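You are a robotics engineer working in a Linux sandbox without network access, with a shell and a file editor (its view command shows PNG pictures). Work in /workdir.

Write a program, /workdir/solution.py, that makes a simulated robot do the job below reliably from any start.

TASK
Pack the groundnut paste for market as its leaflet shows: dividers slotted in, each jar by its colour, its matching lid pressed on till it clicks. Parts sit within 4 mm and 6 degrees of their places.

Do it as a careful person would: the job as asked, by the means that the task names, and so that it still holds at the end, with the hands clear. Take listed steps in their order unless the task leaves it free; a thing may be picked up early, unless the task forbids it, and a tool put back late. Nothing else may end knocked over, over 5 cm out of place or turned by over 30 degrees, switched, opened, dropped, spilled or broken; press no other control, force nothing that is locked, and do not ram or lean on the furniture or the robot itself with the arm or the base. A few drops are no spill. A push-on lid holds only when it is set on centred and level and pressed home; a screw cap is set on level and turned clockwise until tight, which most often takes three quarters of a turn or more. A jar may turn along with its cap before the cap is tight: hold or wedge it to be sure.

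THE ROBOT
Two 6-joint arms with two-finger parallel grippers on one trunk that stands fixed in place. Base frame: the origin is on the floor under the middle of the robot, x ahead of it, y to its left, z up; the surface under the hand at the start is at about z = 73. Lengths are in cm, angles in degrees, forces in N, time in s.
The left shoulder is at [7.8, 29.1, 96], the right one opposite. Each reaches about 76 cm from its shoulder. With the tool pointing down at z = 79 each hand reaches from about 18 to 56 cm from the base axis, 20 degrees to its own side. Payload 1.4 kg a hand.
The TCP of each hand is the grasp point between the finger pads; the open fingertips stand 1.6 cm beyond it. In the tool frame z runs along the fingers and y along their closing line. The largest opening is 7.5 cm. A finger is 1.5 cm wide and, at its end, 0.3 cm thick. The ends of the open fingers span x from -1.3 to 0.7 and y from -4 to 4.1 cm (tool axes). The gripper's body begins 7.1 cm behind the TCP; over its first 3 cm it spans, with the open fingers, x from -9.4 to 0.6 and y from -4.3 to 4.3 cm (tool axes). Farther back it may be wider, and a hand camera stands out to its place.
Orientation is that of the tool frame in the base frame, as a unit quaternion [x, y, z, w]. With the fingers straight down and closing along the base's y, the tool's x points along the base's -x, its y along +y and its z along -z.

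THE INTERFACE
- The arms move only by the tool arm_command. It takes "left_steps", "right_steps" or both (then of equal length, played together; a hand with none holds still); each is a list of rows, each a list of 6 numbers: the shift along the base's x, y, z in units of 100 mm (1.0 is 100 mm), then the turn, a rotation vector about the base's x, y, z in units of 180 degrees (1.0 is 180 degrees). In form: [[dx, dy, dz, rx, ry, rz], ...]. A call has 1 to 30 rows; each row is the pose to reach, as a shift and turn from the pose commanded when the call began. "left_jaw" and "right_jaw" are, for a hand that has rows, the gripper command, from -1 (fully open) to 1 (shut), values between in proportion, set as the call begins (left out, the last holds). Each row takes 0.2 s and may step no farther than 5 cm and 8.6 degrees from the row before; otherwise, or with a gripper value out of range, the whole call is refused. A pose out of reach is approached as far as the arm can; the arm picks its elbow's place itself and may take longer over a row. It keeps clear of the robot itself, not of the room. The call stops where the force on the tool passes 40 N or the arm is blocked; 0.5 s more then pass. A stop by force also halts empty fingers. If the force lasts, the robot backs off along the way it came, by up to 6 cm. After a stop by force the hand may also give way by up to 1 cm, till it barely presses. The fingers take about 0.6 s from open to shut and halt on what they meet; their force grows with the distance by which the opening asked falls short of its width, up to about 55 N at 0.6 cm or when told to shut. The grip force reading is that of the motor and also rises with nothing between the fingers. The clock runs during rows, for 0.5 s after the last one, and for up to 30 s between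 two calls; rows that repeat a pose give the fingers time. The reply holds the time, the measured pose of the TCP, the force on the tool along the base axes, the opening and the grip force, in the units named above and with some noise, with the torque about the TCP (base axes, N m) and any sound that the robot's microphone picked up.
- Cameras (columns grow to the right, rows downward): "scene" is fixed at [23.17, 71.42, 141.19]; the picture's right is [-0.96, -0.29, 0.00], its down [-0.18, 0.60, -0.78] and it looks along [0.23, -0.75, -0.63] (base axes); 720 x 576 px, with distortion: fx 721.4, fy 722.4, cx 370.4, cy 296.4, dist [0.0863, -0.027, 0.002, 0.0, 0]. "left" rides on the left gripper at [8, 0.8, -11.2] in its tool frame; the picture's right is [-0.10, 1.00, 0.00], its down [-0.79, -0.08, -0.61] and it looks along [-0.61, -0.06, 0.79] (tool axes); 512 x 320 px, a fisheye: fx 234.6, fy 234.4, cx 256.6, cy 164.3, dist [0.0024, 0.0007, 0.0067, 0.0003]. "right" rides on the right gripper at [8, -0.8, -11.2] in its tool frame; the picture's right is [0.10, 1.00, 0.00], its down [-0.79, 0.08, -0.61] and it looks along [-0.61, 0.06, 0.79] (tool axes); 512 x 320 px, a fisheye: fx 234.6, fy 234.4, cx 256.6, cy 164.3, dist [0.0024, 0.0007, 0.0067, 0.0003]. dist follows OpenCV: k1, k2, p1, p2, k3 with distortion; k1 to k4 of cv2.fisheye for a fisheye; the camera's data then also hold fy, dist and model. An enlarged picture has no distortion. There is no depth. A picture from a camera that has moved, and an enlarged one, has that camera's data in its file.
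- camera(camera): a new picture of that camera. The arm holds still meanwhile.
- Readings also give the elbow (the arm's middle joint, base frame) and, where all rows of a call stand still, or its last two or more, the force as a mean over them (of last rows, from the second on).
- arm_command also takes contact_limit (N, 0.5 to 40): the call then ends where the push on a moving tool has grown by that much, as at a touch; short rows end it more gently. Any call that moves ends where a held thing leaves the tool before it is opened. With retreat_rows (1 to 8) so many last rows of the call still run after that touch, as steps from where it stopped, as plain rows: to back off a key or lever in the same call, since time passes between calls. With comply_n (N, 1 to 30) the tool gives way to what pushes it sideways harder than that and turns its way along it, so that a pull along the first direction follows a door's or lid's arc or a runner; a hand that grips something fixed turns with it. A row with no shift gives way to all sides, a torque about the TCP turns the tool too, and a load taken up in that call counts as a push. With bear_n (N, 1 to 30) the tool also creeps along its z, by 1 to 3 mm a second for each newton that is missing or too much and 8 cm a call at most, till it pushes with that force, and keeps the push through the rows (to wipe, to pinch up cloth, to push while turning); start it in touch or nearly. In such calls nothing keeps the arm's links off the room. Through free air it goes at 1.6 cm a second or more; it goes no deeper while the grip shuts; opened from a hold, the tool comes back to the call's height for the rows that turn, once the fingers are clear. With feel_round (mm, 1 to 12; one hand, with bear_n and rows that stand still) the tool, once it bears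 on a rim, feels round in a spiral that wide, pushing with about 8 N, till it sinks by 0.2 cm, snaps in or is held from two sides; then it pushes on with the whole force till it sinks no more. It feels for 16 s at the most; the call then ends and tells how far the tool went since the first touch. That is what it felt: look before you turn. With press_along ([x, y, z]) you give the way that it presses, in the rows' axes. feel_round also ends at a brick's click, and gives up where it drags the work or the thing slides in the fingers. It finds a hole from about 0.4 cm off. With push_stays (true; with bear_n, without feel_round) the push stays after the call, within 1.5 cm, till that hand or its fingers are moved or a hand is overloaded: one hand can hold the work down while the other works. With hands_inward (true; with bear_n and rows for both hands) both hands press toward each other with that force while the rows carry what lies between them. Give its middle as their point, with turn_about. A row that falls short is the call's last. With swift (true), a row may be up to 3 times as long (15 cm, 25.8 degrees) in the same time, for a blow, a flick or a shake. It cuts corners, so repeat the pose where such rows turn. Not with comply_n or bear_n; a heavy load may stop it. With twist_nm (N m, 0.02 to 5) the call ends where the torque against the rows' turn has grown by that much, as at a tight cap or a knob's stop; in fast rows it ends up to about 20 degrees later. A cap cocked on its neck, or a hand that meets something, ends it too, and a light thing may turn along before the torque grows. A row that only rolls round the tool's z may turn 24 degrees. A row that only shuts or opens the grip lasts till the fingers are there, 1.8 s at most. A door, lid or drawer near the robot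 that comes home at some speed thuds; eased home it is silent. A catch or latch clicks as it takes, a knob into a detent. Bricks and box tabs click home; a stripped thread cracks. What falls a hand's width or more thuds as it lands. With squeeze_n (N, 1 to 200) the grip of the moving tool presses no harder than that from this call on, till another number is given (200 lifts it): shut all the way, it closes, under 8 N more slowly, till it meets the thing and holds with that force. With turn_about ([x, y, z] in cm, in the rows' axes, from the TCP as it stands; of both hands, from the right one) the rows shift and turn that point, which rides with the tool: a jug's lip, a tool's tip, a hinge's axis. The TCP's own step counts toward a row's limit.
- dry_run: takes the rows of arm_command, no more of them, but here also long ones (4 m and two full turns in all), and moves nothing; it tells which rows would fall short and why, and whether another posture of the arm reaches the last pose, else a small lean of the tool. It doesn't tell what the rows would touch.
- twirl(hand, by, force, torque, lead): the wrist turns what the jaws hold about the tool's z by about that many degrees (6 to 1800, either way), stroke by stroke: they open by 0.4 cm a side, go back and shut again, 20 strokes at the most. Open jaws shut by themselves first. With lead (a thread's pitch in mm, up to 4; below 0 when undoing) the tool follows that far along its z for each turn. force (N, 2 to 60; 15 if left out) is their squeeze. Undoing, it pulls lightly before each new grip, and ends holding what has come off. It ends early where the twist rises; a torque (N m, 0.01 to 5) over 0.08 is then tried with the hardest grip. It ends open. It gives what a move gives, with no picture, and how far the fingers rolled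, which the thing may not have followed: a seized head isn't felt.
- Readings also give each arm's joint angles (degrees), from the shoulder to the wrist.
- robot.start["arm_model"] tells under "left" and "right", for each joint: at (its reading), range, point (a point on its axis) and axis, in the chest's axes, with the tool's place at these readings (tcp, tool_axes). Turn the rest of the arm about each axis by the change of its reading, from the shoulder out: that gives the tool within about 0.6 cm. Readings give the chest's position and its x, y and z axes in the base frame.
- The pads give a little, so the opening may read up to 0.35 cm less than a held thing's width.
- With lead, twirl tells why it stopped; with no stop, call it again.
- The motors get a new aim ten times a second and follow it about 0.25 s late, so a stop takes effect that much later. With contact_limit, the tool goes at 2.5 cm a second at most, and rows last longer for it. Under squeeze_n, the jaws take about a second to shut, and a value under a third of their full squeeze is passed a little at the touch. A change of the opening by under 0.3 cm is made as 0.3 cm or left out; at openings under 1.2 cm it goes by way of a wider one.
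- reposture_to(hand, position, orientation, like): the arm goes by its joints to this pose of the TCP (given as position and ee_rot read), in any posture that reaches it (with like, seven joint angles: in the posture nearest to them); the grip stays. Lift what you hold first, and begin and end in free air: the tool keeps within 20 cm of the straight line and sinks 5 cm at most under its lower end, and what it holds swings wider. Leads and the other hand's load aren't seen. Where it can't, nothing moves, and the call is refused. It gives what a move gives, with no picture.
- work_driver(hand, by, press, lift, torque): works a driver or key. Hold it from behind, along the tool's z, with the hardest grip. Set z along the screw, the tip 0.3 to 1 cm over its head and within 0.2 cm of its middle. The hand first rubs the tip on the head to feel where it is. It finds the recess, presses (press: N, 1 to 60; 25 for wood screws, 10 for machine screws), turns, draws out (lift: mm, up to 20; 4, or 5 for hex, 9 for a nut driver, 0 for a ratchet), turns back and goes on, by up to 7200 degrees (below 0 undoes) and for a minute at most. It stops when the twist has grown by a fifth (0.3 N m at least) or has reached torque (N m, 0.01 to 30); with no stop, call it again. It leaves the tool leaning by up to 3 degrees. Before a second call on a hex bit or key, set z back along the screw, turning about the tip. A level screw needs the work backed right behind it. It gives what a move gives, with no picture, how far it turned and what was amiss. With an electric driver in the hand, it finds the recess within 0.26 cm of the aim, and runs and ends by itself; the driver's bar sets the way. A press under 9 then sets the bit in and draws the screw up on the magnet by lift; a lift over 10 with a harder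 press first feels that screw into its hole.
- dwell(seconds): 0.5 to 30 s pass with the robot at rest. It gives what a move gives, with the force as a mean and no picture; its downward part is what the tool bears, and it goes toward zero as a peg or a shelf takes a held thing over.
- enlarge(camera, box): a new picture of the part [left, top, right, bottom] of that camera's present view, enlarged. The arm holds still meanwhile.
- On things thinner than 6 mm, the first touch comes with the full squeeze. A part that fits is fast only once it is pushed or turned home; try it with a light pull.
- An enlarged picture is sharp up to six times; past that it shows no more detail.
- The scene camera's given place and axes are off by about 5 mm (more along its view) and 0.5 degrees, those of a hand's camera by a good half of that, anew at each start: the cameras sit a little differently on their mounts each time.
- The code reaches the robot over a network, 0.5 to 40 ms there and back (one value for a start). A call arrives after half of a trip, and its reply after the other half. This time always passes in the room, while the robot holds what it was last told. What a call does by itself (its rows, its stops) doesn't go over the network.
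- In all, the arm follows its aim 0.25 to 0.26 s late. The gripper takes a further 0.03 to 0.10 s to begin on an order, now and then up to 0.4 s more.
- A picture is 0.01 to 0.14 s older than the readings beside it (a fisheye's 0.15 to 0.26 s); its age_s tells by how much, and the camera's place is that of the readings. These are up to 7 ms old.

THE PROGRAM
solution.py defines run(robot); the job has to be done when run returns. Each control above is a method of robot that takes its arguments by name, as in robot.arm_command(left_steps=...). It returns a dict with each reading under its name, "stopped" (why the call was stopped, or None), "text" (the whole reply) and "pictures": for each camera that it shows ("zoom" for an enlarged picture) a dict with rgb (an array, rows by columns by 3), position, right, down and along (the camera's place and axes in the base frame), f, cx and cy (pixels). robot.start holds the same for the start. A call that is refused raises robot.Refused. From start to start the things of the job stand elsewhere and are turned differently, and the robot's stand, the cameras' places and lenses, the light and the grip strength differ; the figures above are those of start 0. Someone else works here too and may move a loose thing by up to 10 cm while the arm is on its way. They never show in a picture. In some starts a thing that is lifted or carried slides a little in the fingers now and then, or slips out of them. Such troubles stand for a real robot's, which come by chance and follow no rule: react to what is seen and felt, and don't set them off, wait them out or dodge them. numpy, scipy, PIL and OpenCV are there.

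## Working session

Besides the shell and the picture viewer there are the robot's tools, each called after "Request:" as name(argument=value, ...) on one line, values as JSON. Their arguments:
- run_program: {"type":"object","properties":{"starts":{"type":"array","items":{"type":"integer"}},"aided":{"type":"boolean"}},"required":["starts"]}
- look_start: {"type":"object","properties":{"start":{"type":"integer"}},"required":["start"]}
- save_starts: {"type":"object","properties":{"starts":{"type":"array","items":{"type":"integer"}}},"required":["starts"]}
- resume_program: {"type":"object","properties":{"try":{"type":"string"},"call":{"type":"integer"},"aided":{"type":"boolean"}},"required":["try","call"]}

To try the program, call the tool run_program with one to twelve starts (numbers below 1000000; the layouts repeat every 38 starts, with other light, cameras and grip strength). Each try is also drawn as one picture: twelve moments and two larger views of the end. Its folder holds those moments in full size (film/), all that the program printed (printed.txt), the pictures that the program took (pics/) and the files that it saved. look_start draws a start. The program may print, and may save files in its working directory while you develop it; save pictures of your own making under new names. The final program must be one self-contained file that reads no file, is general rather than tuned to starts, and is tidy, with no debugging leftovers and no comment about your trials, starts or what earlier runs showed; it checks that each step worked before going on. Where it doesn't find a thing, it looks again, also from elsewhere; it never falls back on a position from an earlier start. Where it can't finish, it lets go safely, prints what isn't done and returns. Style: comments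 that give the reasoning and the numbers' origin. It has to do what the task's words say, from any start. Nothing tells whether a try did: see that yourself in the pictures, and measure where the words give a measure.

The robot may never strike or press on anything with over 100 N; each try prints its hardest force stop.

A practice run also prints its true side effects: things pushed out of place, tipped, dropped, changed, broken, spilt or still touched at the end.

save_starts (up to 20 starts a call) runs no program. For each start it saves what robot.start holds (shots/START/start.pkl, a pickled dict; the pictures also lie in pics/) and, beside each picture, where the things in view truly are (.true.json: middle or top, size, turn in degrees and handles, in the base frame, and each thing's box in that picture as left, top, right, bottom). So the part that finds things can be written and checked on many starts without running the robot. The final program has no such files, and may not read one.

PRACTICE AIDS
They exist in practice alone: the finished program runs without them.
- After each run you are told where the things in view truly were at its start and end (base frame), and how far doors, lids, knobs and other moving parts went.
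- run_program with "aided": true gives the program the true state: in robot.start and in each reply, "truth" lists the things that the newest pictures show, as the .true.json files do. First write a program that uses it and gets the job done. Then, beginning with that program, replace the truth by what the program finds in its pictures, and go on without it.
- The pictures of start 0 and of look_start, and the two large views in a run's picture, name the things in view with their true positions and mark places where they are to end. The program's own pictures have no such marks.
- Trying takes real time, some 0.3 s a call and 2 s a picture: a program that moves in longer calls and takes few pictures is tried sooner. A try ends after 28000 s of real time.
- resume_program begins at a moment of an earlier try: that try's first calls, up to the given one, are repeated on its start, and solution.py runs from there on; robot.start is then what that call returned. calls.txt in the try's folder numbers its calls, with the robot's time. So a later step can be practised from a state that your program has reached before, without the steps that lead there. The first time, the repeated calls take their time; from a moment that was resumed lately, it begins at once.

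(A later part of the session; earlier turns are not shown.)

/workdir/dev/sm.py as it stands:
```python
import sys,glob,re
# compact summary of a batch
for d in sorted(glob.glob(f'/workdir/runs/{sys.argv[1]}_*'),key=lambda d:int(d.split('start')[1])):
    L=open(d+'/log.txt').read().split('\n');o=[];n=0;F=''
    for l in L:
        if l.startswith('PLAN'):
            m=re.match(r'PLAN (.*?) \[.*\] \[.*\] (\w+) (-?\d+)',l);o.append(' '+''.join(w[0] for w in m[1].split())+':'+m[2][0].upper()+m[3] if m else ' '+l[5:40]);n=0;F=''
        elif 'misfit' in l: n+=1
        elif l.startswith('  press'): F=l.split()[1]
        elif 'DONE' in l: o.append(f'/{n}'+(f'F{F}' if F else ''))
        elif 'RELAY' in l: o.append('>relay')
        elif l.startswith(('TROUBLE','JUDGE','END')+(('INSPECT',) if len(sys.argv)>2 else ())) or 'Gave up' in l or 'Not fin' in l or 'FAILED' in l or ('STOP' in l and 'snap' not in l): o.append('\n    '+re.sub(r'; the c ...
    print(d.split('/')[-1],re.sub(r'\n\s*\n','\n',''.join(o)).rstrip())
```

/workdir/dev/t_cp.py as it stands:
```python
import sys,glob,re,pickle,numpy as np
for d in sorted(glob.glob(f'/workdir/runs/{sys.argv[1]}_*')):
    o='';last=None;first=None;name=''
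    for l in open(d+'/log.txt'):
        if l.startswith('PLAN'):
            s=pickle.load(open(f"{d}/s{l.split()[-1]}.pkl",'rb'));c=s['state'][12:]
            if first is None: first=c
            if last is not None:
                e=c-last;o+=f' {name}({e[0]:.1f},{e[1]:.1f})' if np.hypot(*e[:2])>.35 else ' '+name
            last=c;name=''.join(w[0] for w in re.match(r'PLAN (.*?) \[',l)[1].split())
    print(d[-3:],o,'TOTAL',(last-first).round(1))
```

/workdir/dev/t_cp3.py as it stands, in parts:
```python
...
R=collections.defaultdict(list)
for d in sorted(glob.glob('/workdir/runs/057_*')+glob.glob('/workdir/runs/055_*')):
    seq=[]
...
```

Request:
run_program(starts=[268,281,290,291,297,299,266,269,270,273,274,275], aided=true)

```text
start 268: the program ran to its end; ended at 1918 s after 980 calls; force stops 0; side effects: none; picture: runs/059_start268/film.png
truly, at the start (base frame, cm): market crate middle [55.8, -10.1, 75.3], turned -89.0 degrees; long divider middle [45.2, -8.3, 75.6], turned -89.0 degrees; short divider middle [36.8, -8.4, 75.6], turned -89.0 degrees; short divider middle [41.0, -8.3, 75.6], turned -89.0 degrees; smooth paste jar middle [67.3, 6.6, 76.1], turned -162.0 degrees; smooth paste jar middle [55.5, 17.1, 76.1], turned -84.0 degrees; smooth paste jar middle [42.0, 7.7, 76.1], turned -59.0 degrees; crunchy paste jar middle [69.7, 16.1, 76.1], turned -168.0 degrees; crunchy paste jar middle [58.8, 8.0, 76.1], turned -75.0 degrees; crunchy paste jar middle [46.4, 16.7, 76.1], turned -51.0 degrees; jar lid middle [68.7, -34.7, 73.8], turned 174.0 degrees; jar lid middle [55.8, -26.2, 73.8], turned -1.0 degrees; jar lid middle [40.5, -34.0, 73.8], turned -1.0 degrees; jar lid middle [68.9, -23.6, 73.8], turned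 -20.0 degrees; jar lid middle [58.6, -33.9, 73.8], turned 94.0 degrees; jar lid middle [38.6, -23.2, 73.8], turned 176.0 degrees
truly, at the end (base frame, cm): market crate middle [55.4, -10.2, 75.3], turned -89.0 degrees; long divider middle [55.3, -10.3, 75.6], turned -89.0 degrees; short divider middle [55.2, -7.0, 75.6], turned -179.0 degrees; short divider middle [55.3, -13.5, 75.6], turned -179.0 degrees; smooth paste jar middle [51.8, -10.3, 76.9], turned 179.0 degrees; smooth paste jar middle [52.1, -3.7, 76.9], turned -126.0 degrees; smooth paste jar middle [52.1, -16.8, 76.9], turned -58.0 degrees; crunchy paste jar middle [58.6, -10.3, 76.9], turned 136.0 degrees; crunchy paste jar middle [58.8, -16.8, 76.9], turned -69.0 degrees; crunchy paste jar middle [58.6, -3.6, 76.9], turned -53.0 degrees; jar lid middle [52.1, -3.7, 79.6], turned -152.0 degrees; jar lid middle [51.8, -10.3, 79.6], turned 17.0 degrees; jar lid middle [52.1, -16.8, 79.7], turned 17.0 degrees; jar lid middle [58.6, -3.6, 79.6], turned 30.0 degrees; jar lid middle [58.8, -16.8, 79.6], turned 133.0 degrees; jar lid middle [58.6, -10.3, 79.6], turned -165.0 degrees
The crate is packed.

start 281: the program ran to its end; ended at 2205 s after 1085 calls; force stops 0; side effects: none; picture: runs/059_start281/film.png
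truly, at the start (base frame, cm): market crate middle [61.0, -0.6, 75.3], turned 174.0 degrees; long divider middle [41.5, 2.0, 75.6], turned -75.0 degrees; short divider middle [33.4, -0.2, 75.6], turned -75.0 degrees; short divider middle [37.5, 0.9, 75.6], turned -75.0 degrees; smooth paste jar middle [63.2, 16.4, 76.1], turned -128.0 degrees; smooth paste jar middle [53.9, 26.9, 76.1], turned -80.0 degrees; smooth paste jar middle [42.0, 18.5, 76.1], turned -86.0 degrees; crunchy paste jar middle [67.0, 28.1, 76.1], turned -33.0 degrees; crunchy paste jar middle [54.3, 16.0, 76.1], turned -101.0 degrees; crunchy paste jar middle [40.4, 27.0, 76.1], turned -73.0 degrees; jar lid middle [71.4, -28.6, 73.8], turned -129.0 degrees; jar lid middle [54.4, -20.0, 73.8], turned 23.0 degrees; jar lid middle [40.3, -25.1, 73.8], turned 40.0 degrees; jar lid middle [63.3, -19.9, 73.8], turned 12.0 degrees; jar lid middle [54.4, -29.8, 73.8], turned 14.0 degrees; jar lid middle [43.9, -12.6, 73.8], turned -3.0 degrees
truly, at the end (base frame, cm): market crate middle [54.8, 0.2, 75.3], turned 150.0 degrees; long divider middle [54.8, 0.1, 75.6], turned -30.0 degrees; short divider middle [57.7, -1.5, 75.6], turned -120.0 degrees; short divider middle [51.9, 1.8, 75.6], turned -120.0 degrees; smooth paste jar middle [56.3, 3.2, 76.9], turned 163.0 degrees; smooth paste jar middle [62.2, -0.3, 76.9], turned -166.0 degrees; smooth paste jar middle [50.8, 6.4, 76.9], turned -66.0 degrees; crunchy paste jar middle [53.1, -2.8, 76.9], turned -106.0 degrees; crunchy paste jar middle [47.5, 0.6, 76.9], turned -154.0 degrees; crunchy paste jar middle [58.9, -6.0, 76.9], turned -151.0 degrees; jar lid middle [62.2, -0.3, 79.7], turned -99.0 degrees; jar lid middle [56.3, 3.2, 79.6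], turned 53.0 degrees; jar lid middle [50.8, 6.4, 79.6], turned 69.0 degrees; jar lid middle [53.1, -2.8, 79.6], turned 30.0 degrees; jar lid middle [58.9, -6.0, 79.7], turned 143.0 degrees; jar lid middle [47.5, 0.6, 79.6], turned -28.0 degrees
Trouble: the yellow lid is not where it was.
The crate is packed.

start 290: the program ran to its end; ended at 2004 s after 1004 calls; force stops 0; side effects: none; picture: runs/059_start290/film.png
truly, at the start (base frame, cm): market crate middle [59.5, 4.3, 75.3], turned 161.0 degrees; long divider middle [40.5, 7.9, 75.6], turned -79.0 degrees; short divider middle [32.2, 6.3, 75.6], turned -79.0 degrees; short divider middle [36.3, 7.1, 75.6], turned -79.0 degrees; smooth paste jar middle [65.6, 24.5, 76.1], turned -103.0 degrees; smooth paste jar middle [54.5, 31.9, 76.1], turned -85.0 degrees; smooth paste jar middle [42.6, 23.1, 76.1], turned -71.0 degrees; crunchy paste jar middle [66.3, 33.1, 76.1], turned -162.0 degrees; crunchy paste jar middle [54.3, 19.3, 76.1], turned -7.0 degrees; crunchy paste jar middle [44.1, 32.8, 76.1], turned -66.0 degrees; jar lid middle [77.4, -18.4, 73.8], turned -131.0 degrees; jar lid middle [52.5, -11.5, 73.8], turned -8.0 degrees; jar lid middle [46.5, -23.4, 73.8], turned 159.0 degrees; jar lid middle [64.1, -13.2, 73.8], turned 42.0 degrees; jar lid middle [59.8, -22.2, 73.8], turned -21.0 degrees; jar lid middle [42.8, -11.1, 73.8], turned 100.0 degrees
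truly, at the end (base frame, cm): market crate middle [56.2, 3.3, 75.3], turned 149.0 degrees; long divider middle [56.2, 3.4, 75.6], turned -31.0 degrees; short divider middle [59.0, 1.7, 75.6], turned -121.0 degrees; short divider middle [53.3, 5.1, 75.6], turned -121.0 degrees; smooth paste jar middle [63.6, 2.6, 76.9], turned -120.0 degrees; smooth paste jar middle [58.1, 6.2, 76.9], turned 167.0 degrees; smooth paste jar middle [52.3, 9.5, 76.9], turned -53.0 degrees; crunchy paste jar middle [54.5, 0.5, 76.9], turned 122.0 degrees; crunchy paste jar middle [48.8, 3.9, 76.9], turned -52.0 degrees; crunchy paste jar middle [60.0, -3.0, 76.9], turned -130.0 degrees; jar lid middle [63.6, 2.6, 79.6], turned -110.0 degrees; jar lid middle [58.1, 6.2, 79.6], turned -7.0 degrees; jar lid middle [52.3, 9.5, 79.7], turned -146.0 degrees; jar lid middle [60.0, -3.0, 79.6], turned 58.0 degrees; jar lid middle [48.8, 3.9, 79.6], turned 20.0 degrees; jar lid middle [54.5, 0.5, 79.6], turned 115.0 degrees
Trouble: the red jar is not where it was.
The crate is packed.

start 291: the program ran to its end; ended at 1994 s after 983 calls; force stops 0; side effects: none; picture: runs/059_start291/film.png
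truly, at the start (base frame, cm): market crate middle [58.7, -4.7, 75.3], turned -171.0 degrees; long divider middle [40.2, -3.1, 75.6], turned -82.0 degrees; short divider middle [31.9, -4.2, 75.6], turned -82.0 degrees; short divider middle [36.1, -3.6, 75.6], turned -82.0 degrees; smooth paste jar middle [69.5, 9.6, 76.1], turned -110.0 degrees; smooth paste jar middle [58.4, 22.9, 76.1], turned -174.0 degrees; smooth paste jar middle [37.5, 12.1, 76.1], turned -89.0 degrees; crunchy paste jar middle [70.0, 19.5, 76.1], turned 23.0 degrees; crunchy paste jar middle [47.4, 10.9, 76.1], turned -111.0 degrees; crunchy paste jar middle [57.8, 13.8, 76.1], turned -76.0 degrees; jar lid middle [63.7, -31.6, 73.8], turned 39.0 degrees; jar lid middle [57.0, -20.2, 73.8], turned 18.0 degrees; jar lid middle [35.6, -33.9, 73.8], turned 28.0 degrees; jar lid middle [66.7, -19.9, 73.8], turned 165.0 degrees; jar lid middle [49.0, -31.2, 73.8], turned 143.0 degrees; jar lid middle [40.9, -18.3, 73.8], turned -175.0 degrees
truly, at the end (base frame, cm): market crate middle [52.9, -2.7, 75.3], turned -153.0 degrees; long divider middle [52.9, -2.8, 75.6], turned -153.0 degrees; short divider middle [49.9, -4.3, 75.6], turned -63.0 degrees; short divider middle [55.9, -1.2, 75.6], turned -63.0 degrees; smooth paste jar middle [57.4, 3.0, 76.9], turned -102.0 degrees; smooth paste jar middle [45.5, -2.8, 76.9], turned 173.0 degrees; smooth paste jar middle [51.3, 0.2, 76.9], turned -94.0 degrees; crunchy paste jar middle [60.2, -2.6, 76.9], turned 0.0 degrees; crunchy paste jar middle [54.3, -5.7, 76.9], turned -170.0 degrees; crunchy paste jar middle [48.6, -8.6, 76.9], turned -76.0 degrees; jar lid middle [57.4, 3.0, 79.6], turned 94.0 degrees; jar lid middle [51.3, 0.2,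 79.6], turned 10.0 degrees; jar lid middle [45.5, -2.8, 79.6], turned 26.0 degrees; jar lid middle [60.2, -2.6, 79.6], turned 179.0 degrees; jar lid middle [54.3, -5.7, 79.6], turned 141.0 degrees; jar lid middle [48.6, -8.6, 79.6], turned 127.0 degrees
The crate is packed.

start 297: the program ran to its end; ended at 1951 s after 993 calls; force stops 0; side effects: none; picture: runs/059_start297/film.png
truly, at the start (base frame, cm): market crate middle [56.5, 6.5, 75.3], turned -90.0 degrees; long divider middle [39.4, 6.0, 75.6], turned -91.0 degrees; short divider middle [31.0, 6.2, 75.6], turned -91.0 degrees; short divider middle [35.2, 6.1, 75.6], turned -91.0 degrees; smooth paste jar middle [67.2, 23.6, 76.1], turned -102.0 degrees; smooth paste jar middle [50.8, 32.3, 76.1], turned 35.0 degrees; smooth paste jar middle [43.0, 22.0, 76.1], turned -62.0 degrees; crunchy paste jar middle [60.0, 32.5, 76.1], turned -99.0 degrees; crunchy paste jar middle [54.8, 22.2, 76.1], turned -78.0 degrees; crunchy paste jar middle [36.2, 31.2, 76.1], turned 70.0 degrees; jar lid middle [69.0, -14.5, 73.8], turned 74.0 degrees; jar lid middle [53.9, -9.6, 73.8], turned 23.0 degrees; jar lid middle [42.4, -18.7, 73.8], turned 33.0 degrees; jar lid middle [69.5, 1.7, 73.8], turned 6.0 degrees; jar lid middle [60.3, -23.6, 73.8], turned -19.0 degrees; jar lid middle [35.0, -9.3, 73.8], turned 1.0 degrees
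truly, at the end (base frame, cm): market crate middle [50.0, 8.0, 75.3], turned -92.0 degrees; long divider middle [50.0, 8.1, 75.6], turned -92.0 degrees; short divider middle [50.1, 11.4, 75.6], turned -2.0 degrees; short divider middle [49.9, 4.8, 75.6], turned -2.0 degrees; smooth paste jar middle [47.1, 14.7, 76.9], turned -139.0 degrees; smooth paste jar middle [46.4, 1.8, 76.9], turned -12.0 degrees; smooth paste jar middle [46.6, 8.1, 76.9], turned -63.0 degrees; crunchy paste jar middle [53.2, 1.4, 76.9], turned -131.0 degrees; crunchy paste jar middle [53.6, 14.5, 76.9], turned -80.0 degrees; crunchy paste jar middle [53.4, 7.9, 76.9], turned 13.0 degrees; jar lid middle [47.1, 14.7, 79.6], turned 137.0 degrees; jar lid middle [46.4, 1.8, 79.7], turned -1.0 degrees; jar lid middle [46.6, 8.1, 79.6], turned 58.0 degrees; jar lid middle [53.2, 1.4, 79.6], turned 21.0 degrees; jar lid middle [53.4, 7.9, 79.6], turned 5.0 degrees; jar lid middle [53.6, 14.5, 79.6], turned 6.0 degrees
Trouble: the red lid is not where it was.
The crate is packed.

start 299: the program ran to its end; ended at 2481 s after 1235 calls; force stops 0; side effects: none; picture: runs/059_start299/film.png
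truly, at the start (base frame, cm): market crate middle [60.3, 6.0, 75.3], turned -85.0 degrees; long divider middle [46.5, 5.1, 75.6], turned -79.0 degrees; short divider middle [38.2, 3.6, 75.6], turned -79.0 degrees; short divider middle [42.4, 4.4, 75.6], turned -79.0 degrees; smooth paste jar middle [68.6, 23.4, 76.1], turned 94.0 degrees; smooth paste jar middle [54.5, 31.9, 76.1], turned -85.0 degrees; smooth paste jar middle [43.4, 20.5, 76.1], turned 12.0 degrees; crunchy paste jar middle [63.3, 32.3, 76.1], turned -60.0 degrees; crunchy paste jar middle [54.8, 23.0, 76.1], turned -73.0 degrees; crunchy paste jar middle [35.5, 31.0, 76.1], turned -46.0 degrees; jar lid middle [77.1, -16.5, 73.8], turned -49.0 degrees; jar lid middle [54.3, -10.3, 73.8], turned 6.0 degrees; jar lid middle [36.1, -14.7, 73.8], turned -167.0 degrees; jar lid middle [67.9, -11.6, 73.8], turned -4.0 degrees; jar lid middle [56.0, -20.8, 73.8], turned 149.0 degrees; jar lid middle [45.8, -13.4, 73.8], turned -20.0 degrees
truly, at the end (base frame, cm): market crate middle [56.1, 7.8, 75.3], turned -76.0 degrees; long divider middle [56.1, 7.8, 75.6], turned -76.0 degrees; short divider middle [56.9, 4.6, 75.6], turned 14.0 degrees; short divider middle [55.3, 11.0, 75.6], turned 14.0 degrees; smooth paste jar middle [54.6, 0.5, 76.9], turned 61.0 degrees; smooth paste jar middle [53.0, 6.9, 76.9], turned -115.0 degrees; smooth paste jar middle [51.3, 13.5, 76.9], turned -4.0 degrees; crunchy paste jar middle [61.1, 2.1, 76.9], turned -89.0 degrees; crunchy paste jar middle [59.5, 8.6, 76.9], turned -90.0 degrees; crunchy paste jar middle [57.8, 15.0, 76.9], turned -88.0 degrees; jar lid middle [51.3, 13.5, 79.6], turned -1.0 degrees; jar lid middle [54.6, 0.5, 79.6], turned 38.0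 degrees; jar lid middle [53.0, 6.9, 79.6], turned -136.0 degrees; jar lid middle [61.1, 2.1, 79.6], turned 9.0 degrees; jar lid middle [57.8, 15.0, 79.6], turned -148.0 degrees; jar lid middle [59.5, 8.6, 79.6], turned 6.0 degrees
Trouble: the right arm was stopped: stopped in row 7 (right hand): the arm was blocked (hand on something outside); the commanded pose is now the measured one.
Trouble: the crate is not where it was.
Trouble: the crate is not where it was.
The crate is packed.

start 266: the program ran to its end; ended at 1584 s after 798 calls; force stops 0; side effects: none; picture: runs/059_start266/film.png
truly, at the start (base frame, cm): market crate middle [51.3, 2.2, 75.3], turned -89.0 degrees; long divider middle [37.0, 2.7, 75.6], turned -72.0 degrees; short divider middle [29.0, 0.0, 75.6], turned -72.0 degrees; short divider middle [33.0, 1.4, 75.6], turned -72.0 degrees; smooth paste jar middle [61.7, 19.0, 76.1], turned -107.0 degrees; smooth paste jar middle [51.1, 30.3, 76.1], turned 172.0 degrees; smooth paste jar middle [37.3, 16.7, 76.1], turned -86.0 degrees; crunchy paste jar middle [63.3, 27.7, 76.1], turned 46.0 degrees; crunchy paste jar middle [51.9, 17.4, 76.1], turned -91.0 degrees; crunchy paste jar middle [39.0, 26.3, 76.1], turned -55.0 degrees; jar lid middle [61.2, -25.3, 73.8], turned 93.0 degrees; jar lid middle [53.5, -14.3, 73.8], turned -56.0 degrees; jar lid middle [38.3, -29.6, 73.8], turned -174.0 degrees; jar lid middle [63.3, -14.6, 73.8], turned 36.0 degrees; jar lid middle [46.6, -25.4, 73.8], turned 96.0 degrees; jar lid middle [36.2, -14.7, 73.8], turned -122.0 degrees
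truly, at the end (base frame, cm): market crate middle [50.8, 2.3, 75.3], turned -88.0 degrees; long divider middle [50.8, 2.3, 75.6], turned -88.0 degrees; short divider middle [50.9, -1.0, 75.6], turned 2.0 degrees; short divider middle [50.6, 5.7, 75.6], turned 2.0 degrees; smooth paste jar middle [47.8, -4.4, 76.9], turned -137.0 degrees; smooth paste jar middle [47.2, 8.6, 76.9], turned 134.0 degrees; smooth paste jar middle [47.5, 2.2, 76.9], turned -107.0 degrees; crunchy paste jar middle [54.3, -4.3, 76.9], turned 12.0 degrees; crunchy paste jar middle [53.9, 9.1, 76.9], turned -118.0 degrees; crunchy paste jar middle [54.1, 2.5, 76.9], turned -100.0 degrees; jar lid middle [47.2, 8.6, 79.6], turned 132.0 degrees; jar lid middle [47.8, -4.4, 79.6], turned -43.0 degrees; jar lid middle [47.5, 2.2, 79.6], turned -137.0 degrees; jar lid middle [54.1, 2.5, 79.6], turned 55.0 degrees; jar lid middle [54.3, -4.3, 79.6], turned 117.0 degrees; jar lid middle [53.9, 9.1, 79.6], turned -90.0 degrees
The crate is packed.

start 269: the program ran to its end; ended at 1808 s after 912 calls; force stops 0; side effects: none; picture: runs/059_start269/film.png
truly, at the start (base frame, cm): market crate middle [48.6, 1.6, 75.3], turned -93.0 degrees; long divider middle [31.2, 0.1, 75.6], turned -58.0 degrees; short divider middle [24.1, -4.2, 75.6], turned -58.0 degrees; short divider middle [27.7, -2.0, 75.6], turned -58.0 degrees; smooth paste jar middle [62.5, 20.9, 76.1], turned 156.0 degrees; smooth paste jar middle [44.5, 26.9, 76.1], turned -85.0 degrees; smooth paste jar middle [30.3, 20.0, 76.1], turned -36.0 degrees; crunchy paste jar middle [53.5, 26.9, 76.1], turned -110.0 degrees; crunchy paste jar middle [48.4, 18.4, 76.1], turned 114.0 degrees; crunchy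 paste jar middle [36.6, 28.5, 76.1], turned -174.0 degrees; jar lid middle [55.2, -29.3, 73.8], turned 49.0 degrees; jar lid middle [44.3, -14.3, 73.8], turned 5.0 degrees; jar lid middle [32.5, -27.5, 73.8], turned -172.0 degrees; jar lid middle [53.1, -16.4, 73.8], turned 11.0 degrees; jar lid middle [45.0, -26.7, 73.8], turned -15.0 degrees; jar lid middle [31.6, -15.8, 73.8], turned 16.0 degrees
truly, at the end (base frame, cm): market crate middle [48.4, 3.0, 75.3], turned -96.0 degrees; long divider middle [48.4, 3.0, 75.6], turned -96.0 degrees; short divider middle [48.7, 6.4, 75.6], turned 174.0 degrees; short divider middle [48.1, -0.2, 75.6], turned 174.0 degrees; smooth paste jar middle [45.9, 10.0, 76.9], turned 116.0 degrees; smooth paste jar middle [45.0, 3.4, 76.9], turned -118.0 degrees; smooth paste jar middle [44.4, -3.0, 76.9], turned -39.0 degrees; crunchy paste jar middle [52.5, 9.4, 76.9], turned -154.0 degrees; crunchy paste jar middle [51.0, -3.9, 76.9], turned 94.0 degrees; crunchy paste jar middle [51.8, 2.7, 76.9], turned 137.0 degrees; jar lid middle [45.0, 3.4, 79.6], turned 89.0 degrees; jar lid middle [45.9, 10.0, 79.6], turned 33.0 degrees; jar lid middle [44.3, -2.9, 79.7], turned 171.0 degrees; jar lid middle [51.8, 2.7, 79.6], turned 30.0 degrees; jar lid middle [51.0, -3.9, 79.6], turned 11.0 degrees; jar lid middle [52.5, 9.4, 79.6], turned 22.0 degrees
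Trouble: the yellow lid is not where it was.
The crate is packed.

start 270: the program ran to its end; ended at 1622 s after 825 calls; force stops 0; side effects: none; picture: runs/059_start270/film.png
truly, at the start (base frame, cm): market crate middle [46.5, 11.5, 75.3], turned -90.0 degrees; long divider middle [34.4, 13.2, 75.6], turned -102.0 degrees; short divider middle [26.1, 14.9, 75.6], turned -102.0 degrees; short divider middle [30.2, 14.1, 75.6], turned -102.0 degrees; smooth paste jar middle [58.6, 28.1, 76.1], turned 115.0 degrees; smooth paste jar middle [44.8, 36.9, 76.1], turned -91.0 degrees; smooth paste jar middle [36.3, 29.0, 76.1], turned -64.0 degrees; crunchy paste jar middle [54.1, 36.6, 76.1], turned -106.0 degrees; crunchy paste jar middle [49.4, 28.3, 76.1], turned -14.0 degrees; crunchy paste jar middle [26.1, 28.3, 76.1], turned -68.0 degrees; jar lid middle [64.5, -18.6, 73.8], turned 176.0 degrees; jar lid middle [53.2, -9.3, 73.8], turned -47.0 degrees; jar lid middle [24.2, -10.8, 73.8], turned -23.0 degrees; jar lid middle [59.1, 2.6, 73.8], turned -121.0 degrees; jar lid middle [43.0, -11.2, 73.8], turned 36.0 degrees; jar lid middle [29.0, -2.3, 73.8], turned 78.0 degrees
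truly, at the end (base frame, cm): market crate middle [45.2, 12.2, 75.3], turned -91.0 degrees; long divider middle [45.2, 12.3, 75.6], turned -91.0 degrees; short divider middle [45.1, 9.0, 75.6], turned -1.0 degrees; short divider middle [45.2, 15.6, 75.6], turned -1.0 degrees; smooth paste jar middle [41.8, 12.4, 76.9], turned 67.0 degrees; smooth paste jar middle [41.7, 5.8, 76.9], turned -153.0 degrees; smooth paste jar middle [41.9, 18.9, 76.9], turned -105.0 degrees; crunchy paste jar middle [48.4, 5.5, 76.9], turned -142.0 degrees; crunchy paste jar middle [48.5, 18.9, 76.9], turned -58.0 degrees; crunchy paste jar middle [48.3, 12.2, 76.9], turned -43.0 degrees; jar lid middle [41.9, 12.4, 79.7], turned -134.0 degrees; jar lid middle [41.7, 5.8, 79.6], turned -24.0 degrees; jar lid middle [41.9, 18.9, 79.6], turned 44.0 degrees; jar lid middle [48.3, 12.2, 79.6], turned -90.0 degrees; jar lid middle [48.4, 5.5, 79.6], turned 48.0 degrees; jar lid middle [48.5, 18.9, 79.6], turned 107.0 degrees
The crate is packed.

start 273: the program ran to its end; ended at 1813 s after 922 calls; force stops 0; side effects: none; picture: runs/059_start273/film.png
truly, at the start (base frame, cm): market crate middle [56.2, -9.5, 75.3], turned -90.0 degrees; long divider middle [41.6, -7.7, 75.6], turned -99.0 degrees; short divider middle [33.2, -6.5, 75.6], turned -99.0 degrees; short divider middle [37.4, -7.1, 75.6], turned -99.0 degrees; smooth paste jar middle [64.2, 6.5, 76.1], turned 8.0 degrees; smooth paste jar middle [62.0, 16.4, 76.1], turned -86.0 degrees; smooth paste jar middle [44.6, 7.6, 76.1], turned -73.0 degrees; crunchy paste jar middle [71.9, 21.5, 76.1], turned 112.0 degrees; crunchy paste jar middle [55.1, 6.3, 76.1], turned -100.0 degrees;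 crunchy paste jar middle [36.1, 15.4, 76.1], turned -68.0 degrees; jar lid middle [63.3, -30.0, 73.8], turned -71.0 degrees; jar lid middle [53.3, -27.2, 73.8], turned -4.0 degrees; jar lid middle [45.7, -36.6, 73.8], turned -178.0 degrees; jar lid middle [68.6, -14.7, 73.8], turned -168.0 degrees; jar lid middle [55.6, -39.2, 73.8], turned -84.0 degrees; jar lid middle [42.0, -26.7, 73.8], turned 122.0 degrees
truly, at the end (base frame, cm): market crate middle [51.2, -10.5, 75.3], turned -91.0 degrees; long divider middle [51.2, -10.5, 75.6], turned -91.0 degrees; short divider middle [51.1, -13.8, 75.6], turned 179.0 degrees; short divider middle [51.2, -7.2, 75.6], turned 179.0 degrees; smooth paste jar middle [47.8, -10.4, 76.9], turned -29.0 degrees; smooth paste jar middle [47.9, -3.9, 76.9], turned -131.0 degrees; smooth paste jar middle [47.9, -17.1, 76.9], turned -74.0 degrees; crunchy paste jar middle [54.5, -10.6, 76.9], turned 59.0 degrees; crunchy paste jar middle [54.5, -3.9, 76.9], turned -102.0 degrees; crunchy paste jar middle [54.3, -17.2, 76.9], turned -83.0 degrees; jar lid middle [47.9, -3.9, 79.6], turned -39.0 degrees; jar lid middle [47.8, -10.4, 79.6], turned 28.0 degrees; jar lid middle [47.9, -17.1, 79.6], turned -172.0 degrees; jar lid middle [54.5, -10.6, 79.6], turned 140.0 degrees; jar lid middle [54.5, -3.9, 79.6], turned -85.0 degrees; jar lid middle [54.3, -17.2, 79.6], turned 142.0 degrees
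Trouble: the red jar is not where it was.
The crate is packed.

start 274: the program ran to its end; ended at 1680 s after 857 calls; force stops 0; side effects: none; picture: runs/059_start274/film.png
truly, at the start (base frame, cm): market crate middle [45.1, 11.8, 75.3], turned -89.0 degrees; long divider middle [31.8, 11.1, 75.6], turned -70.0 degrees; short divider middle [23.9, 8.3, 75.6], turned -70.0 degrees; short divider middle [27.9, 9.7, 75.6], turned -70.0 degrees; smooth paste jar middle [59.0, 28.4, 76.1], turned 62.0 degrees; smooth paste jar middle [48.6, 37.6, 76.1], turned 139.0 degrees; smooth paste jar middle [31.6, 27.3, 76.1], turned 69.0 degrees; crunchy paste jar middle [58.9, 38.4, 76.1], turned -4.0 degrees; crunchy paste jar middle [48.3, 28.4, 76.1], turned 99.0 degrees; crunchy paste jar middle [29.7, 36.4, 76.1], turned 159.0 degrees; jar lid middle [58.0, -17.8, 73.8], turned 120.0 degrees; jar lid middle [46.6, -5.6, 73.8], turned 3.0 degrees; jar lid middle [30.3, -16.8, 73.8], turned 14.0 degrees; jar lid middle [59.7, -8.6, 73.8], turned 159.0 degrees; jar lid middle [47.5, -15.2, 73.8], turned 127.0 degrees; jar lid middle [37.5, -7.6, 73.8], turned 15.0 degrees
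truly, at the end (base frame, cm): market crate middle [43.0, 11.8, 75.3], turned -88.0 degrees; long divider middle [42.9, 11.8, 75.6], turned -88.0 degrees; short divider middle [43.1, 8.5, 75.6], turned -177.0 degrees; short divider middle [42.8, 15.0, 75.6], turned 2.0 degrees; smooth paste jar middle [39.4, 18.2, 76.9], turned 23.0 degrees; smooth paste jar middle [40.0, 5.0, 76.9], turned 103.0 degrees; smooth paste jar middle [39.6, 11.6, 76.9], turned 38.0 degrees; crunchy paste jar middle [46.6, 5.2, 76.9], turned -37.0 degrees; crunchy paste jar middle [46.2, 11.8, 76.9], turned 58.0 degrees; crunchy paste jar middle [46.2, 18.5, 76.9], turned 118.0 degrees; jar lid middle [39.6, 11.6, 79.6], turned 167.0 degrees; jar lid middle [40.0, 4.9, 79.7], turned 9.0 degrees; jar lid middle [39.4, 18.2, 79.6], turned 87.0 degrees; jar lid middle [46.2, 11.8, 79.6], turned -166.0 degrees; jar lid middle [46.6, 5.2, 79.6], turned 167.0 degrees; jar lid middle [46.2, 18.5, 79.6], turned 60.0 degrees
The crate is packed.

start 275: the program ran to its end; ended at 2304 s after 1151 calls; force stops 0; side effects: none; picture: runs/059_start275/film.png
truly, at the start (base frame, cm): market crate middle [56.5, 1.5, 75.3], turned -90.0 degrees; long divider middle [44.3, 1.4, 75.6], turned -86.0 degrees; short divider middle [35.9, 0.8, 75.6], turned -86.0 degrees; short divider middle [40.1, 1.1, 75.6], turned -86.0 degrees; smooth paste jar middle [68.1, 17.9, 76.1], turned -35.0 degrees; smooth paste jar middle [55.2, 27.7, 76.1], turned 171.0 degrees; smooth paste jar middle [42.0, 16.6, 76.1], turned 13.0 degrees; crunchy paste jar middle [74.2, 27.3, 76.1], turned -178.0 degrees; crunchy paste jar middle [50.3, 17.7, 76.1], turned -100.0 degrees; crunchy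 paste jar middle [41.7, 26.3, 76.1], turned -51.0 degrees; jar lid middle [74.8, -29.2, 73.8], turned 162.0 degrees; jar lid middle [55.5, -15.8, 73.8], turned 27.0 degrees; jar lid middle [41.4, -22.5, 73.8], turned 1.0 degrees; jar lid middle [64.9, -16.6, 73.8], turned -7.0 degrees; jar lid middle [65.0, -26.8, 73.8], turned 32.0 degrees; jar lid middle [36.4, -13.5, 73.8], turned 9.0 degrees
truly, at the end (base frame, cm): market crate middle [51.4, 2.8, 75.3], turned -94.0 degrees; long divider middle [51.5, 2.8, 75.6], turned -94.0 degrees; short divider middle [51.2, -0.4, 75.6], turned -4.0 degrees; short divider middle [51.7, 6.1, 75.6], turned -3.0 degrees; smooth paste jar middle [48.4, 9.6, 76.9], turned -68.0 degrees; smooth paste jar middle [48.2, 3.0, 76.9], turned 143.0 degrees; smooth paste jar middle [47.6, -3.4, 76.9], turned -16.0 degrees; crunchy paste jar middle [54.2, -4.0, 76.9], turned 126.0 degrees; crunchy paste jar middle [54.8, 2.6, 76.9], turned -112.0 degrees; crunchy paste jar middle [55.3, 9.2, 76.9], turned -60.0 degrees; jar lid middle [48.4, 9.6, 79.6], turned -148.0 degrees; jar lid middle [48.2, 3.0, 79.6], turned 39.0 degrees; jar lid middle [47.6, -3.4, 79.6], turned 22.0 degrees; jar lid middle [54.8, 2.6, 79.6], turned 17.0 degrees; jar lid middle [54.2, -4.0, 79.6], turned 58.0 degrees; jar lid middle [55.3, 9.2, 79.6], turned 40.0 degrees
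Trouble: the red jar is not where it was.
The crate is packed.
```

```bash
cd /workdir/dev; python3 sm.py 059 | cut -c1-420 | grep -v "END calls"; python3 t_cp.py 059; sed -i "s#glob.glob('/workdir/runs/057_\*')+glob.glob('/workdir/runs/055_\*')#glob.glob('/workdir/runs/059_*')#" t_cp3.py; python3 t_cp3.py
```

```text
059_start266  ld:L26/7 sd:L19/5 sd:L12/6 rj:L32/5 rj:L26/5 rj:L19/5 yj:L26/5 yj:L19/5 yj:L19/5 rl:R26/4F20 rl:R32/4F20 rl:L19/4F20 yl:R12/5F20 yl:R19/4F20 yl:R26/4F20 f:R26/2 f:L26/2 f:L19/3 f:R19/3
    JUDGE 15  l0/-0 s0/-0 s1/-0 j1/0 j2/0 j0/0 j1/0 j1/0 j1/0 l2/-0 l1/-0 l0/-0 l1/-0 l1/-0 l1/-0
059_start268  sr:L12/0 ld:R26/9 sd:R12/5 sd:R19/9 rj:R37/5 rj:L26>relay rj:L61>relay rj:R26/5 rj:R26/5 yj:R19/5 yj:L26/6 yj:L49>relay yj:R19/5 rl:R37/4F20 rl:R26/4F20 rl:R26/4F20 yl:R41>relay yl:R26/4F20 yl:R19/4F20 yl:R12/4F27 f:R26/2 f:R26/4 f:R19/3 f:R19/3 f:R26/2
    JUDGE 15  l1/-0 s2/-0 s2/-0 j3/0 j1/0 j1/0 j2/0 j1/0 j1/0 l1/-0 l3/-0 l1/1 l1/-0 l1/-0 l2/-0
059_start269  ld:L12/6 sd:R26/6 sd:R12/5 rj:L19/6 rj:L26/5 rj:L26/5 yj:L26/5 yj:L12/5 yj:L19/5 rl:L19/4F20 rl:R26/5F20 rl:R19/4F20 yl:R12
    TROUBLE the yellow lid is not where it was take 1813 grip 1766 look 1755 sight 1177 call 556
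    yl:L12/5F20 yl:R19/4F20 yl:R12/4F27 f:L19/4 f:R19/5 f:L19/4 f:R19/3 f:L19/5 f:R19/2
    JUDGE 15  l0/-0 s1/-0 s1/-0 j1/0 j1/0 j2/0 j2/0 j0/0 j1/0 l1/-0 l1/-0 l3/1 l1/-0 l0/-0 l2/-0
059_start270  ld:L12/6 sd:L12/5 sd:L12/6 rj:L19/5 rj:L12/5 rj:L12/6 yj:L19/5 yj:L19/5 yj:L12/5 rl:R37>relay rl:L12/4F20 rl:R26/4F20 rl:L12/4F20 yl:L12/4F20 yl:R32/5F20 yl:R19/9F20 f:L12/3 f:L19/2 f:L19/2 f:L19/2 f:L12/3
    JUDGE 15  l1/-0 s1/-0 s1/-0 j2/0 j2/0 j1/0 j0/0 j2/0 j2/0 l1/1 l2/-0 l1/-0 l2/-0 l0/-0 l2/-0
059_start273  ld:R26/7 sd:R12/8 sd:R19/9 rj:L49>relay rj:L37
    TROUBLE the red jar is not where it was take 1813 grip 1782 look 1755 sight 1177 call 248
    rj:R32/6 rj:R26/5 rj:R19/5 yj:R19/5 yj:L26/6 yj:L37/5 rl:R45>relay rl:R26/5F20 rl:R19/4F20 rl:R19/4F20 yl:R26/5F20 yl:R19/4F20 yl:R12/4F27 f:R26/3 f:R19/3 f:R19/3 f:R19/2
    JUDGE 15  l0/-0 s0/-0 s1/-0 j1/0 j1/0 j1/0 j0/0 j1/0 j1/0 l1/-0 l1/-0 l1/-0 l0/-0 l1/-0 l1/-0
059_start274  ld:L12/6 sd:R26/5 sd:L12/5 rj:L19/5 rj:L19/5 rj:L12/5 yj:L12/5 yj:L12/5 yj:L19/5 rl:R26/4F27 rl:R32>relay rl:L12/4F20 rl:L12/4F27 yl:L19/4F20 yl:R26/5F20 yl:L26/4F27 f:L12/2 f:L12/3 f:L12/2 f:L12/2 f:L12/2 f:L19/2
    JUDGE 15  l1/-0 s0/-0 s1/-0 j1/0 j1/0 j1/0 j1/0 j2/0 j1/0 l1/-0 l2/1 l1/-0 l2/-0 l1/-0 l1/-0
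059_start275  sr:L12/0 sc:L12/0 ld:L26/21 sd:L19/7 sd:L12/7 rj:L26
    TROUBLE the red jar is not where it was take 1813 grip 1766 look 1755 sight 1177 call 289
    rj:L19/5 rj:L26/9 rj:L57>relay rj:R26/6 yj:L41/5 yj:L12/5 yj:L19/6 rl:L19/10F20 rl:R32/5F20 rl:R26/4F20 yl:R49>relay yl:L12/4F27 yl:R19/9F20 yl:R12/11F20 f:L19/3 f:L26/3 f:R26/2 f:L19/3 f:R19/2 f:R12/3
    JUDGE 15  l1/-0 s1/-0 s1/-0 j2/0 j1/0 j2/0 j0/0 j1/0 j2/0 l2/-0 l1/-0 l2/-0 l1/-0 l0/-0 l2/-0
059_start281  sr:L12/0 sc:L19/0 ld:L19/10 sd:R32/8 sd:R26/6 rj:L12>relay rj:R32/6 rj:L37/7 rj:L19/5 yj:L41/7 yj:L32/5 yj:L19/5 rl:R32/9F27 rl:R26/4F20 rl:R19/4F20 yl:R41
    TROUBLE the yellow lid is not where it was advance 2675 deliver 2614 cap 2149 sight 1177 call 723
    yl:R41
    SOUND/STOP  stopped in row 16 right hand: the arm was blocked hand on something outside 1676.1 call 800
   /9F27 yl:R12>relay yl:R12>relay yl:L26/9F20 yl:L19/4F20 f:R32/3 f:R19/4 f:R41/3 f:L32/3
    JUDGE 15  l1/-0 s1/-0 s1/-0 j2/0 j1/0 j1/0 j2/0 j1/0 j1/0 l1/1 l2/-0 l1/-0 l2/-0 l1/1 l1/-0
059_start290  sr:L12/0 sc:L19/0 ld:L26/6 sd:R32/6 sd:R26/6 d:R56/0 rj:L12>relay rj:R37
    TROUBLE the red jar is not where it was take 1813 grip 1782 look 1755 sight 1177 call 288
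    rj:R37/5 rj:L37/5 rj:L19/5 yj:L41/5 yj:L32/5 yj:L19/5 rl:R37/4F20 rl:L26/4F20 rl:R26/5F20 yl:R49/9F20 yl:R12>relay yl:R12>relay yl:L32/4F27 yl:L19/4F20 f:R37/2 f:R32/5 f:L32/5 f:R37/3
    JUDGE 15  l1/-0 s1/-0 s1/-0 j1/0 j2/0 j1/0 j0/0 j1/0 j2/0 l1/-0 l2/-0 l1/1 l2/-0 l1/-0 l0/-0
059_start291  sr:L12/0 sc:R19/0 ld:R26/8 sd:L32/15 sd:L26/7 rj:L41/5 rj:R32/6 rj:L32/6 yj:L45/5 yj:L26/5 yj:L19/5 rl:R37/4F20 rl:R26/4F27 rl:R19/4F20 yl:R32>relay yl:L26/11F20 yl:R26/4F20 yl:R12/4F20 f:R12/3 f:L32/2 f:L26/4 f:L19/3 f:R26/3
    JUDGE 15  l1/-0 s1/-0 s1/-0 j3/0 j0/0 j1/0 j1/0 j1/0 j1/0 l3/-0 l1/-0 l0/-0 l1/-0 l1/-0 l1/-0
059_start297  sc:L12/0 ld:L26/8 sd:L12/6 sd:L12/7 d:R56
    TROUBLE the red lid is not where it was fetch_far_thing 2466 drag 2412 draw_along 2392 sight 1177 call 246
    f:R37 rj:L26/8 rj:L19/5 rj:L26/5 yj:L41/6 yj:L12/5 yj:L19/5 rl:L19/9F20 rl:R19>relay rl:L26/4F20 rl:R26/4F20 yl:R41>relay yl:L12/4F20 yl:R26/4F20 yl:R19/4F27 f:L19/2 f:L26/2 f:L26/4 f:L19/4
    JUDGE 15  l1/-0 s1/-0 s1/-0 j2/0 j3/0 j1/0 j2/0 j1/0 j1/0 l2/-0 l3/1 l1/-0 l2/-0 l1/-0 l1/-0
059_start299  sr:L12/0 sc:L19/0 ld:L19/5 sd:L26/14 sd:L12/5 d:R56
    SOUND/STOP  stopped in row 7 right hand: the arm was blocked hand on something outside 569.6 call 264
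    TROUBLE the right arm was stopped: stopped in row 7 right hand: the arm was blocked hand on something outside draw_along 2385 bear 1014 _p 2798 play 946 call 266
    d:R56/0 rj:L37/5 rj:L26/6 rj:L19/5 yj:L41/6 yj:L19/6 yj:L19/5 rl:R45/4F20 rl:L32/5F20 rl:R19>relay rl:L26/4F27 yl:R45>relay yl:R19>relay yl:L26/5F20 yl:L19/5F20 yl:L12/4F27 f:L37
    TROUBLE the crate is not where it was centre 2107 lower 1985 look 1941 sight_crate 1154 call 918
   /6 f:L37
    TROUBLE the crate is not where it was centre 2107 lower 1985 look 1941 sight_crate 1154 call 1025
   /8 f:L19/4 f:L19/2 f:L32/1 f:L19/2
    JUDGE 15  l0/-0 s0/-0 s0/-0 j1/0 j1/0 j1/0 j2/0 j2/0 j1/0 l1/-0 l1/-0 l1/-0 l2/-0 l1/-0 l2/-0
266  ld(0.3,-0.3) sd sd rj rj rj yj yj yj rl rl rl yl yl yl f f f TOTAL [-0.1 -0.1  1.5]
268  sr ld sd sd(0.4,0.0) rj rj rj rj rj yj yj(0.2,-0.3) yj yj(-0.3,-0.2) rl(0.4,0.2) rl rl yl yl yl yl f(0.4,0.1) f f f TOTAL [-0.4 -0.6 -0.3]
269  ld(1.1,-0.6) sd(0.2,0.4) sd rj rj rj(-0.4,0.6) yj yj(-0.3,0.2) yj rl rl rl yl yl yl yl f f f f f TOTAL [-0.1  1.7 -3. ]
270  ld sd sd(-0.7,0.3) rj rj(-0.4,0.1) rj yj yj yj rl rl(0.3,0.0) rl rl yl yl yl f f f f TOTAL [-1.2  0.1 -2.1]
273  ld sd(-0.8,-0.5) sd(-1.7,-0.4) rj rj rj(-0.5,0.1) rj(-0.4,0.1) rj(-0.8,-0.3) yj yj yj rl rl(0.2,0.4) rl rl yl yl yl f f f TOTAL [-5.2 -0.8 -1.7]
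274  ld(-0.3,-0.2) sd sd(-0.9,0.4) rj rj(-0.4,-0.1) rj yj yj yj rl rl rl rl yl yl yl f f f f f TOTAL [-2.3  0.2  1.4]
275  sr sc(-4.1,1.1) ld sd(-0.4,0.3) sd rj rj rj rj rj(-0.4,0.2) yj yj yj rl rl rl yl yl yl yl f f f f f TOTAL [-5.1  1.6 -3.4]
281  sr sc(-3.6,0.7) ld(-1.1,0.8) sd(-0.4,-0.3) sd(-0.3,-0.4) rj rj rj rj yj yj yj rl rl rl yl yl yl yl yl yl f f f TOTAL [ -6.3   0.8 -23.7]
290  sr sc(-3.2,-1.2) ld sd(0.4,0.2) sd d rj rj rj rj rj(-0.3,0.3) yj yj yj(-0.3,0.2) rl rl rl yl yl yl yl yl f f f TOTAL [ -3.4  -1.  -12.6]
291  sr sc(-3.6,0.6) ld sd(0.0,0.5) sd(-0.4,-0.0) rj(-0.6,0.1) rj rj(-0.3,0.3) yj yj(-0.3,0.1) yj rl rl rl yl yl yl yl f f f f TOTAL [-5.9  2.1 18.1]
297  sc(-4.3,0.8) ld(-0.6,0.3) sd(-0.4,0.2) sd(-0.4,0.1) d f rj rj rj(-0.4,0.1) yj yj(-0.3,0.2) yj rl rl rl rl(0.1,0.6) yl yl yl yl f f f TOTAL [-6.2  2.  -0.8]
299  sr sc(-4.2,1.8) ld sd sd d d rj rj(-0.3,0.2) rj yj yj yj rl(0.5,0.5) rl rl rl yl yl yl yl yl f f f f f TOTAL [-4.3  2.3  8.3]
true off before, after | thing moved, crate moved, tool read moved, aim moved | tool-aim before, after, z
('jar', 'enter', False) 36 [-0.05 -0.01 -0.02 -0.04 -0.03  0.02  0.01 -0.04 -0.05] [0.16 0.19 0.26 0.08 0.23 0.07 0.08 0.16 0.24]
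('jar', 'enter', True) 37 [-0.07 -0.03 -0.04 -0.06 -0.05 -0.    0.01 -0.04  0.04] [0.14 0.18 0.23 0.11 0.21 0.13 0.09 0.14 0.21]
('jar', 'stand_in', False) 37 [-0.01  0.17  0.1  -0.07  0.08 -0.07 -0.04  0.11  0.41] [0.19 0.16 0.14 0.1  0.12 0.13 0.16 0.16 0.19]
('jar', 'stand_in', True) 39 [-0.01  0.21  0.08 -0.11  0.04 -0.13 -0.03  0.14  0.5 ] [0.2  0.13 0.2  0.1  0.17 0.27 0.14 0.23 0.3 ]
('long', 'enter', False) 6 [ 0.03  0.14  0.03 -0.09  0.03 -0.01  0.08  0.11  0.13] [0.21 0.32 0.34 0.17 0.32 0.05 0.12 0.32 0.29]
('long', 'enter', True) 12 [-0.05  0.09  0.09 -0.05  0.08 -0.03  0.01  0.12  0.31] [0.16 0.23 0.34 0.13 0.29 0.07 0.09 0.24 0.36]
('long', 'push_down', False) 8 [-0.01  0.02  0.02 -0.01  0.02 -0.01 -0.02  0.02  0.03] [0.09 0.09 0.26 0.29 0.27 0.21 0.12 0.15 0.21]
('long', 'push_down', True) 14 [-0.03  0.   -0.07 -0.1  -0.08 -0.11 -0.04 -0.01  0.2 ] [0.07 0.08 0.12 0.11 0.11 0.1  0.1  0.08 0.13]
('short', 'enter', False) 17 [-0.02  0.11  0.01 -0.12 -0.01 -0.01  0.05  0.05  0.06] [0.18 0.29 0.34 0.15 0.3  0.05 0.08 0.24 0.3 ]
('short', 'enter', True) 14 [-0.06  0.22  0.23 -0.05  0.21  0.02  0.01  0.2   0.39] [0.19 0.36 0.39 0.09 0.36 0.08 0.13 0.26 0.34]
('short', 'push_down', False) 24 [ 0.02  0.02 -0.12 -0.12 -0.11 -0.14 -0.04 -0.02  0.08] [0.1  0.07 0.23 0.2  0.21 0.19 0.14 0.15 0.23]
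('short', 'push_down', True) 16 [0.01 0.05 0.06 0.02 0.07 0.02 0.09 0.14 0.29] [0.09 0.07 0.15 0.1  0.12 0.1  0.12 0.11 0.19]
```

```bash
cd /workdir/dev; f(){ n=$(grep -n "$2" ../runs/$1/log.txt | head -1 | cut -d: -f1); sed -n "$((n-$3)),$((n+$4))p" ../runs/$1/log.txt | cut -c1-170; echo; }; f 059_start273 TROUBLE 5 3; f 059_start290 TROUBLE 5 3; for r in 275 297; do awk '/^PLAN/{b="";n=0} /misfit/{b=b"\n"substr($0,1,120);n++} /DONE.*jar/{if(n>=8&&b!~/xx/)print FILENAME,b}' ../runs/059_start$r/log.txt | head -11; done
```

```text
    [87] yellow jar score 0.59 n 6 z 0.2 [-0.01 -0.01  0.    0.09  0.06  0.02]
    [88] yellow jar score 0.68 n 108 z 0.9 [-0.06 -0.04  0.    0.01  0.56  0.17]
    [89] yellow jar score 0.62 n 138 z 1.0 [ 0.02 -0.08  0.    0.37  0.52  0.16]
    [90] red jar score 0.15 n 41 z 4.7 [0.01 0.08 0.   2.82 1.25 0.81]
PRINT Trouble: the red jar is not where it was.
TROUBLE the red jar is not where it was [('take', 1813), ('grip', 1782), ('look', 1755), ('sight', 1177)] call 248
  places red jar 3.9j6(48,12) 2.5j5(38,4) 1.8j2(36,15) 0.0f1(41,44) 0.0f1(74,-19)
PLAN red jar [48.22 12.16] [-6.6  3.3] right 32 0.0 45 2.4 call 271
    [91] red jar score 0.54 n 125 z 1.5 [-0.03  0.13  0.   -0.03  0.63  0.46]

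PLAN red jar [42.13 -2.54] [-6.6  3.3] right 37 0.0 37 3.6 call 280
    [88] red jar score 0.64 n 148 z 0.6 [-0.02  0.15  0.   -0.04  0.37 -0.1 ]
    [89] red lid score 0.85 n 29 z 0.6 [-0.11 -0.06  0.   -0.32  0.28  0.02]
    [90] red jar score 0.08 n 19 z 1.6 [ 0.04  0.03  0.   -1.13  0.05 -0.23]
PRINT Trouble: the red jar is not where it was.
TROUBLE the red jar is not where it was [('take', 1813), ('grip', 1782), ('look', 1755), ('sight', 1177)] call 288
  places red jar 2.3j3(55,20) 1.6j3(36,-2) 1.3j3(67,34) 0.4f1(75,1)
PLAN red jar [35.54 -1.62] [-6.6  3.3] right 37 0.0 44 3.6 call 302
    [91] red jar score 0.60 n 145 z 0.4 [ 0.02  0.12  0.    0.29  0.12 -0.02]

../runs/059_start275/log.txt 
     misfit [0.05 0.44 9.44 0.05 0.44 9.44] 0.7 TRUE [-0.06  0.3   9.4 ] tilt 1 dz 0.1 EST [0.03 0.41 9.44] 368
     misfit [-0.1  -0.04  6.05 -0.1  -0.04  6.05] 1.1 TRUE [-0.16 -0.1   6.  ] tilt 1 dz 0.1 EST [-0.07  0.    6.05] 371
     misfit [-0.13 -0.13  4.61 -0.13 -0.13  4.61] 0.3 TRUE [-0.15 -0.2   4.6 ] tilt 1 dz 0.1 EST [-0.12 -0.12  4.61] 374
     misfit [0.05 0.22 3.4  0.05 0.22 3.4 ] 0.5 TRUE [-0.02  0.1   3.4 ] tilt 1 dz 0.1 EST [0.04 0.2  3.4 ] 377
     misfit [-0.37 -0.46  4.32 -0.37 -0.46  4.32] 0.9 TRUE [-0.4  -0.51  4.3 ] tilt 1 dz 0.1 EST [-0.34 -0.42  4.32] 380
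     misfit [0.01 0.05 4.98 0.01 0.05 4.98] 0.5 TRUE [-0.11 -0.1   4.9 ] tilt 1 dz 0.1 EST [-0.    0.02  4.98] 383
     misfit [-0.04 -0.13  2.72 -0.04 -0.13  2.72] 0.1 TRUE [-0.11 -0.2   2.7 ] tilt 1 dz 0.1 EST [-0.05 -0.13  2.72] 386
     misfit [0.02 0.09 0.39 0.02 0.09 0.39] 0.7 TRUE [-0.02  0.    0.3 ] tilt 1 dz 0.1 EST [-0.01  0.07  0.39] 389
     misfit [0.2  0.2  0.06 0.2  0.2  0.06] 0.6 TRUE [0.18 0.11 0.  ] tilt 1 dz 0.1 EST [0.21 0.17 0.06] 392
../runs/059_start297/log.txt 
     misfit [ 0.05 -0.15  9.21  0.05 -0.15  9.21] 1.1 TRUE [ 0.  -0.2  9.1] tilt 1 dz 0.1 EST [ 0.   -0.19  9.21] 305
     misfit [-0.19 -0.07  6.74 -0.19 -0.07  6.74] 0.8 TRUE [-0.1 -0.1  6.6] tilt 1 dz 0.1 EST [-0.17 -0.03  6.74] 308
     misfit [-0.65 -0.42  3.89 -0.65 -0.42  3.89] 1.7 TRUE [-0.6 -0.4  3.8] tilt 2 dz 0.2 EST [-0.61 -0.34  3.89] 311
     misfit [ 0.19 -0.37  4.36  0.19 -0.37  4.36] 0.4 TRUE [ 0.2 -0.4  4.3] tilt 1 dz 0.1 EST [ 0.2  -0.35  4.36] 314
     misfit [0.06 0.31 5.   0.06 0.31 5.  ] 0.4 TRUE [0.1 0.3 4.9] tilt 1 dz 0.0 EST [0.05 0.29 5.  ] 317
     misfit [ 0.1  -0.14  4.54  0.1  -0.14  4.54] 0.2 TRUE [ 0.1 -0.2  4.5] tilt 1 dz 0.1 EST [ 0.11 -0.13  4.54] 320
     misfit [-0.05 -0.08  2.92 -0.05 -0.08  2.92] 0.5 TRUE [-0.06  0.01  2.8 ] tilt 1 dz 0.1 EST [-0.04 -0.05  2.92] 323
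     misfit [0.23 0.17 0.1  0.23 0.17 0.1 ] 0.3 TRUE [0.14 0.12 0.  ] tilt 1 dz 0.1 EST [0.23 0.18 0.1 ] 326
```

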